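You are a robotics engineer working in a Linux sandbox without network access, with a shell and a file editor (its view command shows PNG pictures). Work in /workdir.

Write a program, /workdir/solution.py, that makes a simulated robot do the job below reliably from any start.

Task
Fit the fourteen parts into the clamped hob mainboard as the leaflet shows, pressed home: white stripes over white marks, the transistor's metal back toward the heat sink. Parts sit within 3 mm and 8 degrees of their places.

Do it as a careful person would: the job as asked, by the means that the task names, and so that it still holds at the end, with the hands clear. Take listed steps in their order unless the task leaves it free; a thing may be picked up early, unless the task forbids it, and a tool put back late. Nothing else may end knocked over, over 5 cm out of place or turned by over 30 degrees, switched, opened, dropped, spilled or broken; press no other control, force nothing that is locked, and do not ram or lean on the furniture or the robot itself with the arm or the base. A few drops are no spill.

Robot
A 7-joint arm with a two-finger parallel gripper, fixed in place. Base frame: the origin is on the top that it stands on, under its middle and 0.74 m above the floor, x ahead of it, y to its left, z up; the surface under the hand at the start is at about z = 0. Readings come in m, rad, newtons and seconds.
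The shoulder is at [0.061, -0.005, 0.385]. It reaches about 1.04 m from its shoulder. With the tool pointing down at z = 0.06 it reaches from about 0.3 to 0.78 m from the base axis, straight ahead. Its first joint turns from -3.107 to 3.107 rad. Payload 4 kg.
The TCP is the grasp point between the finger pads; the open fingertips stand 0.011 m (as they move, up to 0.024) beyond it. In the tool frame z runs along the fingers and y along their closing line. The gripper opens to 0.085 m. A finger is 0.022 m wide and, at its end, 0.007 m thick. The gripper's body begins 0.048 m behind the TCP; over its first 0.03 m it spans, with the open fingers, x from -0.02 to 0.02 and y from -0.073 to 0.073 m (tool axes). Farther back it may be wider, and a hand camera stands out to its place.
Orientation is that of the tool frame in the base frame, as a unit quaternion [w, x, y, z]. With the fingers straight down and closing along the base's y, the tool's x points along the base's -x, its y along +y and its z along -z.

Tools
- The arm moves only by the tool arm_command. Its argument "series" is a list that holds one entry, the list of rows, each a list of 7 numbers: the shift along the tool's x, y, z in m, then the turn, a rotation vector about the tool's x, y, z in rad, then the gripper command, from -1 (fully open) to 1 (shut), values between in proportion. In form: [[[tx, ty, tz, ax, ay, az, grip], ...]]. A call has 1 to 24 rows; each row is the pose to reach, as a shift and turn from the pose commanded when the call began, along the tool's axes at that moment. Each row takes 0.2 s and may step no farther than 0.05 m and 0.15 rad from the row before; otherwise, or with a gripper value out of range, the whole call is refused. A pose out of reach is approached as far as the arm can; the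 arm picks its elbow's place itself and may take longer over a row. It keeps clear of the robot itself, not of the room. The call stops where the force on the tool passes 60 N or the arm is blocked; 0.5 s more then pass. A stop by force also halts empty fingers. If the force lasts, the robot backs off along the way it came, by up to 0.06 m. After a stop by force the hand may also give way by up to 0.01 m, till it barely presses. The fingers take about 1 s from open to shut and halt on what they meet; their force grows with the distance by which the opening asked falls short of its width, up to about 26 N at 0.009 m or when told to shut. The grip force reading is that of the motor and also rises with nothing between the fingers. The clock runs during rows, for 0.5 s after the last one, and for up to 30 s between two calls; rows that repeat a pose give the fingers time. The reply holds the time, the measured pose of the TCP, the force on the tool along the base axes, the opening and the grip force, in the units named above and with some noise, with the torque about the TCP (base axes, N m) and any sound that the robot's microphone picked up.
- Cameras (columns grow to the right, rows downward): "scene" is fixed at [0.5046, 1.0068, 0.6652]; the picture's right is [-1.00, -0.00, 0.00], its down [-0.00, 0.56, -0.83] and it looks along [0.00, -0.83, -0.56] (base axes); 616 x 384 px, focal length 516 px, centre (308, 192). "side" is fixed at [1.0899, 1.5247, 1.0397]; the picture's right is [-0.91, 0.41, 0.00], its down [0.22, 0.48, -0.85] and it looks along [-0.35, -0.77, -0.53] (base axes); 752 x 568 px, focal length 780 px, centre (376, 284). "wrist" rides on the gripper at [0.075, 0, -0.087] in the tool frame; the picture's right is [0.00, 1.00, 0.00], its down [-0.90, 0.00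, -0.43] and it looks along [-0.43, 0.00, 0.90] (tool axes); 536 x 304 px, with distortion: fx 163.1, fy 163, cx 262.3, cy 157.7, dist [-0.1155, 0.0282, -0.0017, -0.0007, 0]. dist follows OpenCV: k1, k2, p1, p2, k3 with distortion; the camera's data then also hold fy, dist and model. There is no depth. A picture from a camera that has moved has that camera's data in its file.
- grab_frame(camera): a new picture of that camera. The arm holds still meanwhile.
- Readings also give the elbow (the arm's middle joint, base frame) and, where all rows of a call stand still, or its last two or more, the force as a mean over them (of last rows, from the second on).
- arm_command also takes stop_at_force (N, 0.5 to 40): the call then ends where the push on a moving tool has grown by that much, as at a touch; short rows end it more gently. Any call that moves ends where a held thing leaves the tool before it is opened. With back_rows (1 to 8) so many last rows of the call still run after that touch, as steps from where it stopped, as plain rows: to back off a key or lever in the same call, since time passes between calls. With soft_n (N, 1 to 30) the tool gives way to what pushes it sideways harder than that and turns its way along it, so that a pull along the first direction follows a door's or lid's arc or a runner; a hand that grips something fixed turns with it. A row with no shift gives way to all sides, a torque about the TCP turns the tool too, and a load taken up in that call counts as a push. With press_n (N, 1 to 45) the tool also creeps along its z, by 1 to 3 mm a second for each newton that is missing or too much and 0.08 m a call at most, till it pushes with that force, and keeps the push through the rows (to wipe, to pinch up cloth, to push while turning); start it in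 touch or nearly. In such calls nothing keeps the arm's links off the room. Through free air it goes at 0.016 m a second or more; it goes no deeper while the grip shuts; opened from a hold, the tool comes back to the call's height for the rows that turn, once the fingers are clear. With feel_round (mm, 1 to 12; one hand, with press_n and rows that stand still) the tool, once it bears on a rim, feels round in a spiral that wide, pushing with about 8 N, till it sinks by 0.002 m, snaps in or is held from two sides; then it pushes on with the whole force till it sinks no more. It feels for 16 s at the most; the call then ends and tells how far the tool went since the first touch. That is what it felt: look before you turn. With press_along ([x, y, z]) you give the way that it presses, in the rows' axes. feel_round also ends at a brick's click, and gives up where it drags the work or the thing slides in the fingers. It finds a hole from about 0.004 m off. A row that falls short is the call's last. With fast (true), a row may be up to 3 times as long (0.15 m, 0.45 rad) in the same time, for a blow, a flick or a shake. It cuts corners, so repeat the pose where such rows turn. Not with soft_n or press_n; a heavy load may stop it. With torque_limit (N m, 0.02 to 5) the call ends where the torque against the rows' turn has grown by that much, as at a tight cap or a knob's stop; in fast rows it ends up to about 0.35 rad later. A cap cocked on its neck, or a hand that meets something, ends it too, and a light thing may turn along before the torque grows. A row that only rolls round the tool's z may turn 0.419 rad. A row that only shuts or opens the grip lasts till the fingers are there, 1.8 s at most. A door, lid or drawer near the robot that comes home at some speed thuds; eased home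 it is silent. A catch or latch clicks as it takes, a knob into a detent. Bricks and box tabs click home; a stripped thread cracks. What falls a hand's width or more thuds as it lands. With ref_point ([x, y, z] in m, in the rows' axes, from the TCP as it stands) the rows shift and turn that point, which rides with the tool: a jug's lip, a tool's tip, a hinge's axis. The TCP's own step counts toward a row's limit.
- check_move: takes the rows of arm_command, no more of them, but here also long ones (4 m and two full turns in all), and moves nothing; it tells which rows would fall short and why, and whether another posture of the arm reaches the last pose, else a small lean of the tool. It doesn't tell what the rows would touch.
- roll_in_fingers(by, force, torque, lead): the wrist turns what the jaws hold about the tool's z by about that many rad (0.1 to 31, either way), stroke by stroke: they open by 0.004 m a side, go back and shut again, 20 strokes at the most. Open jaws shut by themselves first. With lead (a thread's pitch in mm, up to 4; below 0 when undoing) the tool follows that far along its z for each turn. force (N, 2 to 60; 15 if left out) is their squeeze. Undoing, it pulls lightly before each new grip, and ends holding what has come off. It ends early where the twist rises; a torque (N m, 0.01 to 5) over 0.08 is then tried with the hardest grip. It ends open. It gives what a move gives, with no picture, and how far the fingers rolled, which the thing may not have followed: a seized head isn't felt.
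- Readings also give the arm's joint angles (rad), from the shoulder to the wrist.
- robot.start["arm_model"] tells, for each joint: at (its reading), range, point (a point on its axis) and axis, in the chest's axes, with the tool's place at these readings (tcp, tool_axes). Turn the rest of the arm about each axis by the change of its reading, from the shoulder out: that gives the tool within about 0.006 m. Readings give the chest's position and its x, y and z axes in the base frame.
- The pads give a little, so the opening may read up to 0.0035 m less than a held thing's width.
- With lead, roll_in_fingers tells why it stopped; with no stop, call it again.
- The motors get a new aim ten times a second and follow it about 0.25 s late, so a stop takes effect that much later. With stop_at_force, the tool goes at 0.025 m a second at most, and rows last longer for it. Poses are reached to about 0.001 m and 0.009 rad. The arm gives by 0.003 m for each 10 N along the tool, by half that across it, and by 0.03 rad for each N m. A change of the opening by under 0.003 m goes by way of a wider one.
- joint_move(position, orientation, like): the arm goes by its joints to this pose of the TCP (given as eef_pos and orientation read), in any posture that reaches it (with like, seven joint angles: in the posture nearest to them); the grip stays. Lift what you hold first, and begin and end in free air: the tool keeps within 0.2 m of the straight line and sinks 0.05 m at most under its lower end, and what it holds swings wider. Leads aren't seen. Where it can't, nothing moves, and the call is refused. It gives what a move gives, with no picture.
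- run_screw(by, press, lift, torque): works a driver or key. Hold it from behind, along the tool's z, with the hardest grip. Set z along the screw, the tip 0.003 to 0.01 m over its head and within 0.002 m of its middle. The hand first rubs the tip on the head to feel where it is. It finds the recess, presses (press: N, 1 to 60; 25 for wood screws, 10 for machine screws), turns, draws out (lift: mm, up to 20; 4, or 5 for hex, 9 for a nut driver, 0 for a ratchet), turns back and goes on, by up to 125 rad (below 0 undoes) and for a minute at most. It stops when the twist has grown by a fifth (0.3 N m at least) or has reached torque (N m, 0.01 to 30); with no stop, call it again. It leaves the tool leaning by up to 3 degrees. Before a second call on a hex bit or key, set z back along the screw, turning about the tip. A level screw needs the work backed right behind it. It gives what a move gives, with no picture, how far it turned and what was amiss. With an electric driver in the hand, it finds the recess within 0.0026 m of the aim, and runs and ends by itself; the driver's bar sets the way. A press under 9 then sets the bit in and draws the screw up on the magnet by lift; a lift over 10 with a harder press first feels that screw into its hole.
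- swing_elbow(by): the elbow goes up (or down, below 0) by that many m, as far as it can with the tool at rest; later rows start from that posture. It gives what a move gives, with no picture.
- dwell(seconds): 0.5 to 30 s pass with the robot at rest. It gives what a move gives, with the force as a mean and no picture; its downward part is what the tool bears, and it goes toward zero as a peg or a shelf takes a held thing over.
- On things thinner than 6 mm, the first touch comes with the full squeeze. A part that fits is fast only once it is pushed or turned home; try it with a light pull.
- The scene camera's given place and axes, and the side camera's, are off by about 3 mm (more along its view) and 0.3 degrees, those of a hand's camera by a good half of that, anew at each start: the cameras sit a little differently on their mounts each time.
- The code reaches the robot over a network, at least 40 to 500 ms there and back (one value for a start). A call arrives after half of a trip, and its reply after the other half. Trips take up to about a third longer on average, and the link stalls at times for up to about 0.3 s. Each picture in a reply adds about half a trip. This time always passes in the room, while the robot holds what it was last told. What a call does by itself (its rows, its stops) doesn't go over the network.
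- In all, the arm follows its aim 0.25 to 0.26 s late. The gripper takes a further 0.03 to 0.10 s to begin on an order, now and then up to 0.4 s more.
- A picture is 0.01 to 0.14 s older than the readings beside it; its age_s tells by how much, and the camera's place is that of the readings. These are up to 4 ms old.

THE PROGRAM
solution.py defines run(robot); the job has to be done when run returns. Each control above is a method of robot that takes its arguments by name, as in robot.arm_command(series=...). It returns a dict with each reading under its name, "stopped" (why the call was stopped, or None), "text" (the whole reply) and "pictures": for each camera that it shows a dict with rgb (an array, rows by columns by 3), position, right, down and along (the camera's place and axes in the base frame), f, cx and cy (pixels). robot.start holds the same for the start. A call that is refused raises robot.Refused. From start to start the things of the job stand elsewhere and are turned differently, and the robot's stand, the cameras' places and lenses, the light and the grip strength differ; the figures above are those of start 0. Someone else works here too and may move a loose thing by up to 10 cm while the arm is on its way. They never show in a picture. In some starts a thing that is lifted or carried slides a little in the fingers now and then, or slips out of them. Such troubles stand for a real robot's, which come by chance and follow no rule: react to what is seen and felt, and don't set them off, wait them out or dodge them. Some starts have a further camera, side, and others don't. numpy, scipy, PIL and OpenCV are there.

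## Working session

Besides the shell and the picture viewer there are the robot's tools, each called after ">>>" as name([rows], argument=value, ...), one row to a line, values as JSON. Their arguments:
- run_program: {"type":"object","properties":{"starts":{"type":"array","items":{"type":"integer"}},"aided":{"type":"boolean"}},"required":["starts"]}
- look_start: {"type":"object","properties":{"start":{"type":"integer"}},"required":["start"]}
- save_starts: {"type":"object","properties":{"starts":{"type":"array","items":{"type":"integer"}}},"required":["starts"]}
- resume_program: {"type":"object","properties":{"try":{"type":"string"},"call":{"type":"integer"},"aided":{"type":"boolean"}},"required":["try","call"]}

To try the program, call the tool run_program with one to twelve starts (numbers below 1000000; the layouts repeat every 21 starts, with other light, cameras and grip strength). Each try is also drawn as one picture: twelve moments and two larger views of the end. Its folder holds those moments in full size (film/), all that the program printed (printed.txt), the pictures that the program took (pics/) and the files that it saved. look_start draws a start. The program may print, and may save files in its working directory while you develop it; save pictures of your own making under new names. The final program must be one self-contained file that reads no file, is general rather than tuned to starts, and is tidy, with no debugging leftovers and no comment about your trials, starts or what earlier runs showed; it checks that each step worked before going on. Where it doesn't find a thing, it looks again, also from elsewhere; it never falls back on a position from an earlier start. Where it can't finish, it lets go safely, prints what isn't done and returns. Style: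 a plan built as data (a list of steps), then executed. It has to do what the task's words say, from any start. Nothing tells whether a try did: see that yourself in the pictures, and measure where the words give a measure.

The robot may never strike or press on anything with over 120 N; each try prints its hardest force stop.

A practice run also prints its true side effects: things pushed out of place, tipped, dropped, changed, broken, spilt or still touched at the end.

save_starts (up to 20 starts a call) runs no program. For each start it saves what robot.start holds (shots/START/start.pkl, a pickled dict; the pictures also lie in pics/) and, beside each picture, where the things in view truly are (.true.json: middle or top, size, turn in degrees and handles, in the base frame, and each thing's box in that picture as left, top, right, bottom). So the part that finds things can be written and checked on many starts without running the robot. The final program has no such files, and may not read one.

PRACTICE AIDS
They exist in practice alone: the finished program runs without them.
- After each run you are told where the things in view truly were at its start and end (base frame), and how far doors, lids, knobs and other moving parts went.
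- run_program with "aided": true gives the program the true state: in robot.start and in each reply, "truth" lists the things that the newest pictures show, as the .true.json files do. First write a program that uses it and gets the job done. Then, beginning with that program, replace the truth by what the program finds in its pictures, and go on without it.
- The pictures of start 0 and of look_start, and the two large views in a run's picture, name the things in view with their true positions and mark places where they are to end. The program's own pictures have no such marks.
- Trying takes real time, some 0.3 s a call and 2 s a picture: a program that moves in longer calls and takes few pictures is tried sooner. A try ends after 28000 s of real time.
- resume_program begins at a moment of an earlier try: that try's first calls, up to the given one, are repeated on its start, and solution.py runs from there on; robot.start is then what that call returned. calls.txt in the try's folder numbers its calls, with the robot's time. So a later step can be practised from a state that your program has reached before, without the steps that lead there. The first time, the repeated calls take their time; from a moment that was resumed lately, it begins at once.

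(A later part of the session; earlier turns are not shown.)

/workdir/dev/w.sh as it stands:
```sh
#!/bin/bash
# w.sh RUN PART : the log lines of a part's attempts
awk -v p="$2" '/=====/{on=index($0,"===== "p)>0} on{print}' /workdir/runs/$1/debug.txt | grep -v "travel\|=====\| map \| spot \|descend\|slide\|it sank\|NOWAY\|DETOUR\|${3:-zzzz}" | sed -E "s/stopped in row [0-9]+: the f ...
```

```bash
cd /workdir && (echo 16; dev/w.sh 021_start16 "grey capacitor" "hover\|NO VIEW\|inhand\|pressed" | head -40; echo 5; dev/w.sh 021_start5 "black capacitor" "hover\|NO VIEW\|inhand\|pressed" | head -30; echo 11;  dev/w.sh 021_start11 "blue can" "hover\|NO VIEW\|inhand\|pressed" | head -30) | cut -c1-160
```

```text
16
#530 inspect 3 (0.71,0.73,0.021,False,at [-285.3,218.4,9.5] up [0,1,0] yaw 113,ERR [-0.1,-0.5,-0.5] dyaw 179 tilt 89/90)
#530 move set_down 5.4 3.4 0.032 0.008 [[1,0,0],[0,-1,0.3]] at [-195,-165,9.5] up [0,1,0] yaw 165
#538 shut 0.034 0.032 [-0.132 0.462 -1.072 ] [ 0.09 -0.51 1.38]
#542 down [1.149 0.214 3.216] [-0.5 -0.2 1. ] touch
#552 inspect 3 (0.68,0.7,0.037,False,at [-195.7,-164.9,9.5] up [0,1,0] yaw 161,ERR [0.8,0.3,-0.5] dyaw 178 tilt 89/90)
#552 move plug_in 10.0 3.5 0.032 0.004 [[-1,0,0],[0,-0.6,-0.8]] at [20,0,35] up [0,0,1] yaw 0
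#559 shut 0.031 0.032 [-0.356 0.058 -0.685] [-0.12 0.1 0.51]
#565 DROPPED [0.393,0.176,0.03],yaw: 53,tilt: 90,foot_top_z: [0.02,0.039]}
#567 !! test drop
#575 FOUND at [-21.6,-31.4,29.5] up [0,1,0] yaw -171 ERR [-4.7,3.9,-0.5] dyaw 0 tilt 89/90
#582 inspect 3 (0.54,0.59,0.008,False,at [-20.5,-30.9,29.5] up [0,1,0] yaw -172,ERR [-5.1,2.8,-0.5] dyaw 0 tilt 89/90)
#582 move plug_in 9.2 3.5 0.032 0.004 [[1,0,0],[0,-0.7,-0.7]] at [20,0,35] up [0,0,1] yaw 180
#590 shut 0.031 0.032 [ 0.567 0.150 -0.109] [ 0.26 -0.08 0.55]
#598 touch [-0.5 0.9 1. ] False
#629 down [0.492 1.319 0.3 ] [0.1 0.2 0.7] touch
#631 !! the pins do not find their holes
#640 inspect 3 (0.53,0.58,0.009,False,at [-21.4,-32,29.5] up [0,1,0] yaw -172,ERR [-4.2,3.3,-0.5] dyaw 0 tilt 89/90)
#640 move plug_in 6.7 3.5 0.032 0.004 [[1,0,0],[0,-0.7,-0.7]] at [20,0,35] up [0,0,1] yaw 180
#648 shut 0.032 0.032 [-0.849 -0.599 -0.254] [-0.02 0.14 -0.06]
#655 touch [ 0.2 -0.3 0.5] True
#686 down [-1.368 -1.773 0. ] [-0.5 0.1 0.2] touch
#688 !! the pins do not find their holes
#696 inspect 3 (0.53,0.58,0.005,False,at [-19.2,-31.6,29.5] up [0,1,0] yaw -174,ERR [-4.5,3.5,-0.5] dyaw -1 tilt 89/90)
#702 inspect 5 (0.49,0.58,0.004,False,at [-18.7,-31.9,29.5] up [0,1,0] yaw 6,ERR [-0.3,-0.4,-0.5] dyaw 178 tilt 89/90)
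#702 move plug_in 8.4 3.6 0.032 0.004 [[-1,0,0],[0,-0.5,-0.9]] at [20,0,35] up [0,0,1] yaw 0
#711 shut 0.031 0.032 [-0.037 0.533 0.190] [0.16 0.05 0.13]
#719 touch [-0.7 -0.2 5.8] True
#720 firm [-0.7 -0.2 -0. ] 
5
#343 inspect 3 (0.55,0.54,0.028,False,at [289.8,124.9,8.5] up [0,1,0] yaw 71,ERR [-0.4,-0.3,-0.5] dyaw 179 tilt 89/90)
#343 move set_down 8.1 4.0 0.036 0.004 [[1,0,0],[0,-1,0]] at [315,255,8.5] up [0,1,0] yaw 75
#351 shut 0.036 0.036 [ 0.371 -0.565 0.221] [ 0.04 -0.1 0.23]
#356 down [0.176 0.632 0.1 ] [-0.3 -0.5 0.4] touch
#367 inspect 3 (0.55,0.52,0.032,False,at [314.8,254.9,8.5] up [0,1,0] yaw 75,ERR [-1.2,-0.8,-0.5] dyaw 180 tilt 89/90)
#367 move plug_in 9.3 2.3 0.036 0.004 [[-1,0,0],[0,-0.6,-0.8]] at [80,42,34] up [0,0,1] yaw 0
#378 shut 0.036 0.036 [-0.055 0.465 -0.184] [-0.36 -0.35 0.26]
#385 touch [ 0.4 0. 10.5] True
#419 down [ 0.264 0.502 13.1 ] [-0.2 -0.1 0.3] touch
#421 !! the pins do not find their holes
#429 inspect 3 (0.56,0.53,0.028,False,at [319.9,253.6,8.5] up [0,1,0] yaw 76,ERR [-0.7,-0.4,-0.5] dyaw 180 tilt 89/90)
#429 move plug_in 6.8 2.3 0.036 0.004 [[-1,0,0],[0,-0.6,-0.8]] at [80,42,34] up [0,0,1] yaw 0
#437 shut 0.036 0.036 [-0.471 -0.203 -0.282] [ 0.07 -0.02 -0.06]
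#445 touch [-0.1 -0.6 6.9] True
#446 firm [ 0.2 -0.4 2.3] 
11
#1223 inspect 3 (0.61,0.83,0.101,False,at [154.8,72.1,7.5] up [0.08,-1,0] yaw -70,ERR [0.5,-0.8,0.5] dyaw 0 tilt 89/90)
#1223 RELOCATED fuse at [90.8,42.8,54] up [0.84,-0.35,-0.41] yaw 114 ERR [67.2,-141.5,31] dyaw 114 tilt 114/1
#1223 move plug_in 7.1 1.5 0.015 0.004 [[1,0.1,0],[-0.1,0.6,-0.8]] at [36,-42,32.6] up [0,0,1] yaw 0
#1231 shut 0.014 0.015 [ 0.657 -0.224 -0.100] [-0.02 0.01 -0.03]
#1236 DROPPED [0.323,0.344,0.027],yaw: -150,tilt: 90,foot_top_z: [0.02,0.035]}
#1238 !! test drop
#1250 FOUND at [-16.7,-10.9,27.5] up [-0.03,1,0] yaw -60 ERR [-0.7,0.6,0.5] dyaw 0 tilt 89/90
#1260 inspect 3 (0.46,0.73,0.085,False,at [-15.8,-10.5,27.5] up [0.02,1,0] yaw -59,ERR [-0.3,-0.4,0.5] dyaw 0 tilt 89/90)
#1260 move set_down 8.5 4.1 0.015 0.004 [[-1,0,0],[0,-1,0]] at [-45,-135,7.5] up [0.02,1,0] yaw -61
#1268 shut 0.014 0.015 [0.695 0.302 0.876] [0.01 0.04 0.01]
#1273 down [-0.415 0.495 0. ] [-0.1 0. 0.5] touch
#1282 inspect 3 (0.62,0.75,0.093,False,at [-46.1,-136.1,7.4] up [0.23,0.97,0] yaw -63,ERR [0,0.2,0.4] dyaw -2 tilt 89/90)
#1282 move plug_in 8.0 1.4 0.015 0.004 [[-1,0.2,0],[-0.1,-0.6,-0.8]] at [36,-42,32.6] up [0,0,1] yaw 0
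#1290 shut 0.015 0.015 [ 0.187 -0.446 -0.166] [-0.12 0.07 -0.01]
#1297 touch [0.9 0. 6.2] True
#1330 down [-0.200 -0.896 0.7 ] [1.3 0.1 1.2] touch
#1333 !! the pins do not find their holes
#1342 inspect 3 (0.62,0.76,0.09,False,at [-45.4,-136.6,7.4] up [0.17,0.99,0] yaw -63,ERR [-0.5,-0.5,0.4] dyaw -2 tilt 89/90)
#1342 move plug_in 7.2 1.3 0.015 0.004 [[1,-0.2,0],[-0.1,-0.7,-0.7]] at [36,-42,32.6] up [0,0,1] yaw 0
#1350 shut 0.014 0.015 [ 0.214 0.418 -0.125 ] [-0.2 0.04 0.26]
#1358 touch [1.2 0.5 7.3] True
#1376 top touch [-1.1 -0.3 5. ] True 0
#1377 top press 10 [-1.7 0.3 -0.2] [-1.59 0.13 6.5 ] True
```

```bash
cd /workdir && (echo 17; dev/w.sh 021_start17 "ring choke" "hover\|NO VIEW\|inhand\|pressed" | head -40; dev/w.sh 021_start17 "grey capacitor" "hover\|NO VIEW\|inhand\|pressed" | head -40; echo 7;  dev/w.sh 021_start7 "control card" "hover\|NO VIEW\|inhand\|pressed" | head -20) | cut -c1-160
```

```text
17
#265 inspect 3 (0.48,0.47,0.101,False,at [-98.9,-109.3,8] up [0,-1,0] yaw -49,ERR [-0.6,-0.4,0] dyaw 0 tilt 89/90)
#265 move set_down 6.6 2.7 0.033 0.004 [[1,0,0],[0,0.7,-0.7]] at [-300,-86.6,17.2] up [0,-0.74,0.67] yaw 0
#273 shut 0.032 0.033 [-0.617 0.067 -0.191] [ 0.13 -0.06 0.32]
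#276 down [-0.030 0.634 3.551] [-0.2 0.2 0.5] touch
#285 inspect 3 (0.55,0.52,0.067,True,at [-300.1,-86.4,19.4] up [0,-0.83,0.56] yaw 0,ERR [0.3,0.9,1.7] dyaw 0 tilt 55/50)
#285 move plug_in 11.6 3.5 0.033 0.004 [[1,0,0],[0,0.1,-1]] at [24,42,38] up [0,0,1] yaw 180
#293 shut 0.032 0.033 [-0.159 0.164 1.122] [-0.09 -0.12 0.04]
#298 DROPPED [0.079,-0.335,0.028],yaw: 17,tilt: 90,foot_top_z: [0.02,0.036]}
#300 !! test drop
#310 NOTFOUND (array([0.001,0.003,0.028 ]),90)
#310 !! it is not to be seen
#321 NOTFOUND (array([0.001,0.003,0.028 ]),90)
#321 !! it is not to be seen
#331 NOTFOUND (array([0.001,0.003,0.028 ]),90)
#331 !! it is not to be seen
#366 errors [(buzzer,ERR [895.1,146.4,-1.7] dya)]
#366 SURVEY 934.2 10 [] 63
#377 inspect 3 (0.3,0.19,0.083,True,at [1.9,6.2,29.8] up [0.14,0.99,-0.01] yaw -167,ERR [-1.4,0.3,1.8] dyaw -4 tilt 90/90)
#385 inspect 5 (0.32,0.21,0.05,False,at [1.6,6.1,28] up [0,-1,0] yaw 14,ERR [-1.3,0.3,0] dyaw 177 tilt 89/90)
#385 !! it is not where it seemed to be
#395 NOTFOUND (array([0.001,0.003,0.028 ]),90)
#395 !! it is not to be seen
#410 NOTFOUND (array([0.001,0.003,0.028 ]),90)
#410 !! it is not to be seen
#421 NOTFOUND (array([0.001,0.003,0.028 ]),90)
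#421 !! it is not to be seen
#457 errors [(grey capacitor,ERR [-3,-7.9,8] dyaw -)]
#457 SURVEY 1182.6 10 [] 0
#495 inspect ring choke 3 (0.33,0.23,0.065,False,at [2.6,5.6,28] up [0,-1,0] yaw 11,ERR [-2.1,0.8,0] dyaw 174 tilt 89/90)
#503 inspect ring choke 5 (0.31,0.22,0.085,False,at [1.9,5.6,28] up [0,-1,0] yaw 14,ERR [-1.6,0.8,0] dyaw 177 tilt 89/90)
#503 !! it is not where it seemed to be
#510 inspect 3 (0.64,0.75,0.014,False,at [-57.2,130.4,9.5] up [0,1,0] yaw 142,ERR [-0.2,0.4,-0.5] dyaw 179 tilt 89/90)
#510 move set_down 9.3 4.1 0.032 0.004 [[1,0,0],[0,-1,0]] at [-315,165,9.5] up [0,1,0] yaw 60
#516 shut 0.031 0.032 [ 0.391 -0.097 -0.285 ] [-0.14 -0.08 0.19]
#522 down [1.528 0.095 0. ] [-0.3 0. 0.8] touch
#534 inspect 3 (0.65,0.66,0.009,False,at [-316.8,164.6,9.5] up [0,1,0] yaw 59,ERR [0.2,0.8,-0.5] dyaw 179 tilt 89/90)
#534 move plug_in 9.8 3.4 0.032 0.004 [[1,0,0],[0,-0.7,-0.7]] at [20,0,35] up [0,0,1] yaw 0
#542 shut 0.032 0.032 [-0.255 0.297 -0.650] [-0.13 0.08 0.29]
#549 touch [-1.3 -0.9 21.8] True
#577 down [-0.752 0.543 0.3 ] [0. 0.2 1.2] touch
#579 !! the pins do not find their holes
#587 inspect 3 (0.64,0.65,0.011,False,at [-316.5,164,9.5] up [0,1,0] yaw 58,ERR [-0.2,0.4,-0.5] dyaw 179 tilt 89/90)
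#587 move plug_in 9.0 3.0 0.032 0.004 [[-1,0,0],[0,-0.6,-0.8]] at [20,0,35] up [0,0,1] yaw 0
#594 shut 0.032 0.032 [ 0.089 -0.099 0.260] [-0.13 -0.14 0.22]
#601 touch [ 0.4 -0.3 22. ] True
#630 down [-0.851 -0.385 4.3 ] [-0.1 -0.4 0.4] touch
#632 !! the pins do not find their holes
#643 inspect 3 (0.65,0.66,0.011,False,at [-316.6,164.7,9.5] up [0,1,0] yaw 57,ERR [0,0.7,-0.5] dyaw 178 tilt 89/90)
#643 move plug_in 7.3 3.4 0.032 0.004 [[1,0,0],[0,-0.7,-0.7]] at [20,0,35] up [0,0,1] yaw 0
#651 shut 0.032 0.032 [ 0.155 0.150 -0.098] [-0.14 0.29 -0.01]
#658 touch [ 0.3 0.4 22.2] True
#690 down [-0.479 0.072 2.9 ] [ 0. -1. 1.3] touch
#692 !! the pins do not find their holes
#701 inspect 3 (0.64,0.65,0.012,False,at [-317.1,164.9,9.5] up [0,1,0] yaw 57,ERR [-0.6,0.5,-0.5] dyaw 179 tilt 89/90)
#701 move plug_in 6.9 3.4 0.032 0.004 [[-1,0,0],[0,-0.6,-0.8]] at [20,0,35] up [0,0,1] yaw 0
#709 shut 0.032 0.032 [ 0.246 -0.428 0.045] [-0.08 -0.08 -0.03]
#716 touch [-0.9 0.4 22.3] True
#747 down [-1.331 0.040 -0.2 ] [-0.5 -0.2 1.4] touch
#749 !! the pins do not find their holes
#761 inspect 3 (0.65,0.66,0.008,False,at [-316.3,164.9,9.5] up [0,1,0] yaw 56,ERR [-0.4,0.5,-0.5] dyaw 179 tilt 89/90)
#767 inspect 5 (0.64,0.68,0.01,False,at [-316.3,164.7,9.5] up [0,1,0] yaw 56,ERR [-0.4,0.7,-0.5] dyaw 179 tilt 89/90)
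#767 move set_down 8.1 3.8 0.032 0.004 [[1,0,0],[0,-1,-0.3]] at [-359.8,39,17.1] up [0,0.74,0.67] yaw 89
#774 shut 0.032 0.032 [-0.103 -0.362 -0.618] [-0.01 -0.07 0.21]
#778 down [0.579 1.286 0.648] [0.1 0.4 0. ] touch
#788 inspect 3 (0.71,0.82,0.036,True,at [-360.6,37.5,17.8] up [0,0.73,0.68] yaw 89,ERR [-0.2,0.4,0.7] dyaw 178 tilt 47/48)
#788 move plug_in 12.1 4.1 0.032 0.004 [[1,0,0],[0,0,-1]] at [20,0,35] up [0,0,1] yaw 0
#796 shut 0.032 0.032 [ 0.766 -0.067 -0.397] [-0.21 0.02 0.15]
#803 touch [ 0.7 0.8 22.3] True
7
#1090 inspect 3 (0.42,0.52,0.161,False,at [252,26.2,28] up [0,0,1] yaw -1,ERR [-0.1,0.5,0] dyaw 0 tilt 0/0)
#1090 RELOCATED fuse at [339.1,88.1,3.1] up [0,0,1] yaw -130 ERR [-1.3,0.3,0.1] dyaw 176 tilt 0/0
#1090 move plug_in 11.8 4.0 0.04 0.004 [[1,0,0],[0,-0.3,-1]] at [-58,-6,34] up [0,0,1] yaw 0
#1099 shut 0.040 0.04 [-1.037 0.600 0.237] [-0.19 -0.11 0.56]
#1104 DROPPED [0.185,-0.246,0.037],yaw: -179,tilt: 8,foot_top_z: [0.02,0.054]}
#1106 !! test drop
#1117 NOTFOUND (array([-0.004, 0.014 , 0.037 ]),8)
#1117 !! it is not to be seen
#1127 NOTFOUND (array([-0.004, 0.014 , 0.037 ]),8)
#1127 !! it is not to be seen
#1137 NOTFOUND (array([-0.004, 0.014 , 0.037 ]),8)
#1137 !! it is not to be seen
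#1146 NOTFOUND (array([-0.004, 0.014 , 0.037 ]),8)
#1146 !! it is not to be seen
#1155 NOTFOUND (array([-0.004, 0.014 , 0.037 ]),8)
#1155 !! it is not to be seen
#1167 NOTFOUND (array([-0.004, 0.014 , 0.037 ]),8)
#1167 !! it is not to be seen
#1179 NOTFOUND (array([-0.004, 0.014 , 0.037 ]),8)
#1179 !! it is not to be seen
```

```bash
cd /workdir && for s in 5 7; do echo S$s; dev/w.sh 021_start$s "rectifier" "hover\|NO VIEW\|inhand\|pressed\|RELOC" | head -44 | cut -c1-150; done
```

```text
S5
#102 inspect 2 (0.6,0.58,0.062,False,at [250.6,-4.7,24] up [0,0,1] yaw 0,ERR [-1,-0.3,0] dyaw 0 tilt 0/0)
#108 inspect 4 (0.59,0.58,0.061,False,at [250.6,-4.6,24] up [0,0,1] yaw 0,ERR [-0.8,-0.4,0] dyaw 0 tilt 0/0)
#108 move plug_in 8.0 0.9 0.03 0.004 [[1,0,0],[0,-0.5,-0.9]] at [-36,23,30] up [0,0,1] yaw 0
#114 shut 0.000 0.03 [-0.056 0.399 -0.089] [-0.1 -0.09 0.37]
#116 !! the fingers did not shut on it as they should
#121 inspect 2 (0.58,0.58,0.07,False,at [238.8,-2.5,24] up [0,0,1] yaw 1,ERR [-1,-0.6,0] dyaw 1 tilt 0/0)
#126 inspect 4 (0.58,0.58,0.06,False,at [238.9,-2.2,24] up [0,0,1] yaw 0,ERR [-0.8,-0.8,0] dyaw 0 tilt 0/0)
#126 move plug_in 7.7 0.9 0.03 0.004 [[-1,0,0],[0,-0.5,-0.9]] at [-36,23,30] up [0,0,1] yaw 0
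#134 shut 0.0 0.03 [ 0.532 -1.355 0.069] [-0.94 -0.88 0.66]
#136 !! the fingers did not shut on it as they should
#141 inspect 2 (0.58,0.56,0.051,False,at [236.6,-1.5,24] up [0,0,1] yaw 0,ERR [-0.7,-0.6,0] dyaw 2 tilt 0/0)
#146 inspect 4 (0.58,0.57,0.053,False,at [236.7,-1.4,24] up [0,0,1] yaw -1,ERR [-0.7,-0.8,0] dyaw 0 tilt 0/0)
#146 move set_down 3.9 3.0 0.03 0.004 [[1,0,0],[0,-0.8,-0.5]] at [-211,-81.8,13.7] up [0,0.53,0.85] yaw 180
#153 shut 0.029 0.03 [-0.782 -0.725 -0.300] [-0.05 -0.05 -0.1 ]
#158 down [-1.207 0.669 -0.218] [-0.5 0.3 -0.7] touch
#172 inspect 3 (0.41,0.45,0.048,True,at [-210.8,-83.6,11.5] up [0,0.71,0.7] yaw -179,ERR [-0.8,0.2,-0.6] dyaw 0 tilt 45/45)
#172 move set_down 3.5 2.2 0.03 0.004 [[1,0,0],[0,-0.9,-0.5]] at [-211,-81.8,13.7] up [0,0.53,0.85] yaw 180
#180 STOP stopped in row 2: the held thing left the tool [1.1,-0.2,-0.7]
#180 shut 0.0 0.03 [-0.259 -0.414 0.054] [-0.06 -0.18 1.43]
#182 !! the fingers did not shut on it as they should
#193 inspect 3 (0.54,0.61,0.048,False,at [-199.6,-100,2.5] up [0,1,0] yaw -176,ERR [-0.1,0.3,0.5] dyaw 0 tilt 89/90)
#193 move set_down 4.0 3.9 0.03 0.004 [[-1,0,0],[0,-1,0]] at [-281,-81.8,13.7] up [0,0.53,0.85] yaw 180
#200 shut 0.030 0.03 [ 0.128 -0.077 -0.015] [ 0.06 0.18 -0.12]
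#204 down [ 0.900 0.159 -0.394] [-0.4 0.6 1. ] touch
#215 inspect 3 (0.38,0.42,0.094,True,at [-281.3,-83.6,11.2] up [0.01,0.73,0.68] yaw 179,ERR [-1,0,0.2] dyaw 0 tilt 46/45)
#215 move set_down 1.5 2.3 0.03 0.004 [[1,0,0],[0,-0.9,-0.5]] at [-281,-81.8,13.7] up [0,0.53,0.85] yaw 180
#223 shut 0.03 0.03 [-0.136 0.054 -0.924] [-0.08 -0.08 0.05]
#227 down [0.680 0.285 0.109] [ 0.1 -0.2 0. ] touch
#239 inspect 3 (0.39,0.43,0.098,True,at [-280.6,-82.9,11.7] up [0.01,0.7,0.71] yaw -179,ERR [0.1,0,-0.4] dyaw 0 tilt 44/44)
#239 move set_down 2.0 3.8 0.03 0.004 [[1,0,0],[0,-1,-0.1]] at [-165,-165,2.5] up [0,1,0] yaw 165
#243 !! it has been moved
#278 errors [(rectifier,ERR [6,-3.6,-7.5] dyaw 0)]
#278 SURVEY 891.7 9 [] 38
#290 inspect 3 (0.39,0.38,0.06,True,at [-280.9,-82.8,11.3] up [0,0.72,0.69] yaw -179,ERR [0.3,0.1,-0.7] dyaw 0 tilt 46/44)
#297 inspect 5 (0.45,0.4,0.039,True,at [-280.7,-82.8,11.6] up [0.02,0.72,0.69] yaw -179,ERR [0.2,0.1,-0.5] dyaw 0 tilt 46/44)
#297 move set_down 1.2 2.3 0.03 0.004 [[-1,0,0],[0,-1,-0.2]] at [-165,-165,2.5] up [0,1,0] yaw -164
#306 shut 0.029 0.03 [-0.036 0.563 -0.072 ] [0.06 0.28 0.16]
#310 down [ 0.421 -0.969 -0.369] [-0.1 0.4 1.2] touch
#320 inspect 3 (0.49,0.58,0.056,False,at [-163.6,-165.2,2.5] up [0,1,0] yaw -165,ERR [-1,-0.5,0.5] dyaw -1 tilt 89/90)
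#320 move set_down 0.7 3.9 0.03 0.004 [[1,0,0],[0,-1,0]] at [-165,-165,2.5] up [0,1,0] yaw -164
#327 shut 0.030 0.03 [-0.251 -0.289 -1.215] [ 0.17 -0.14 0.13]
#331 down [-0.580 0.163 0.1 ] [-0.3 0.2 0.3] touch
S7
#227 inspect 3 (0.44,0.51,0.066,False,at [230.2,-24.6,24] up [0,0,1] yaw -2,ERR [-0.2,0.8,0] dyaw 0 tilt 0/0)
#227 move plug_in 10.2 2.8 0.03 0.004 [[1,0,0],[0,-0.3,-1]] at [-36,23,30] up [0,0,1] yaw 0
#235 shut 0.029 0.03 [-0.202 0.192 0.641] [-0.01 -0.08 0.26]
#239 HEARD thud
#239 DROPPED [0.202,-0.38,0.002],yaw: 11,tilt: 90,foot_top_z: [0,0.005]}
#241 !! test drop
#252 FOUND at [-23,150.6,2.5] up [0,1,0] yaw 10 ERR [2.3,-5.6,0.5] dyaw 179 tilt 89/90
#261 inspect 3 (0.65,0.76,0.059,False,at [-23,150.7,2.5] up [0,1,0] yaw -169,ERR [1.2,0.2,0.5] dyaw 0 tilt 89/90)
#261 move set_down 2.3 3.9 0.03 0.004 [[1,0,0],[0,-1,0]] at [-195,105,2.5] up [0,1,0] yaw -179
#269 shut 0.029 0.03 [-0.527 -0.373 -0.515] [-0.02 -0.1 -0.08]
#273 down [-0.026 -0.831 0.3 ] [ 0.6 0.3 -0.2] touch
#285 inspect 3 (0.6,0.71,0.074,False,at [-195.8,105.1,2.5] up [0,1,0] yaw 179,ERR [0.7,0.6,0.5] dyaw 0 tilt 89/90)
#285 move set_down 5.9 3.9 0.03 0.004 [[-1,0,0],[0,-1,0]] at [-279,-80.8,13.7] up [0,0.53,0.85] yaw 180
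#293 shut 0.029 0.03 [ 0.231 -0.974 0.884] [0.61 0.26 1.3 ]
#298 down [-0.351 -0.218 0.994] [-0.3 0.6 0.4] touch
#308 inspect 3 (0.4,0.48,0.08,True,at [-279.6,-83.7,12.6] up [0,0.7,0.71] yaw 179,ERR [0.6,0.5,0.5] dyaw 0 tilt 44/43)
#308 move set_down 3.8 2.9 0.03 0.004 [[1,0,0],[0,-0.9,-0.5]] at [-279,-80.8,13.7] up [0,0.53,0.85] yaw 180
#318 shut 0.03 0.03 [ 0.091 -0.750 0.144] [0.34 0.67 0.61]
#322 down [ 0.659 -0.813 2.397] [0.2 0.2 0.4] touch
#332 inspect 3 (0.4,0.53,0.12,True,at [-280.4,-83.8,11.2] up [0,0.73,0.68] yaw 179,ERR [0.5,-0.3,0.2] dyaw 0 tilt 46/49)
#332 move set_down 1.7 2.2 0.03 0.001 [[1,0,0],[0,-0.7,-0.7]] at [-299,-80.8,13.7] up [0,0.53,0.85] yaw 180
#339 STOP stopped in row 2: the held thing left the tool [-0.1,1.4,0.2]
#339 shut 0.0 0.03 [-0.315 -0.235 -0.944] [-0.46 0.25 4.34]
#341 !! the fingers did not shut on it as they should
#350 inspect 3 (0,0.33,0.115,False,at [-279.3,-59.2,2.5] up [0,1,0] yaw -52,ERR [34.9,-124,0.5] dyaw 45 tilt 89/90)
#350 !! it is not where it seemed to be
#358 FOUND at [-245.8,-181.8,2.5] up [0,1,0] yaw -98 ERR [1,0.9,0.5] dyaw 0 tilt 89/90
#366 inspect 3 (0.54,0.75,0.092,False,at [-246.3,-180.4,2.5] up [0,1,0] yaw -97,ERR [1.5,-0.5,0.5] dyaw 0 tilt 89/90)
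#366 move set_down 1.6 3.9 0.03 0.004 [[-1,0,0],[0,-1,0]] at [-279,-80.8,13.7] up [0,0.53,0.85] yaw 180
#375 shut 0.030 0.03 [ 0.157 -0.147 -0.815] [-0.25 0.14 0.28]
#380 down [1.346 1.000 1.456] [-0.3 0. 1. ] touch
#382 NO TRAVEL [ 0.461 -0.150 0.015] [0. 0. 1.8]
#383 NO TRAVEL [ 0.461 -0.150 0.015] [0.000 1. 0.8 ]
#387 inspect 1 (0.51,0.72,0.042,True,at [-279.6,-80.1,13.9] up [0,0.64,0.77] yaw -179,ERR [-0.3,-3.4,1.6] dyaw 0 tilt 40/45)
#392 inspect 3 (0.52,0.6,0.131,True,at [-280.9,-83,12.8] up [0.01,0.72,0.69] yaw 178,ERR [1,-0.1,0.7] dyaw -1 tilt 46/45)
#392 move set_down -0.3 2.2 0.03 0.004 [[1,0,0],[0,-0.7,-0.7]] at [-299,-80.8,13.7] up [0,0.53,0.85] yaw 180
#400 STOP stopped in row 2: the held thing left the tool [0.3,0.8,-0.4]
#400 shut 0.0 0.03 [ 0.789 -0.427 0.536] [-0.43 0.48 3.48]
#402 !! the fingers did not shut on it as they should
#461 errors []
#461 SURVEY 1330.6 10 [] 57
#472 inspect 3 (0.55,0.73,0.058,False,at [-276.8,-97.1,2.5] up [0,1,0] yaw 169,ERR [1.4,0.7,0.5] dyaw 0 tilt 89/90)
#472 move set_down 0.7 3.9 0.03 0.004 [[1,0,0],[0,-1,0]] at [-285,-165,2.5] up [0,1,0] yaw -179
#479 shut 0.029 0.03 [ 0.36 0.087 -0.115] [0.46 0.17 0.06]
```

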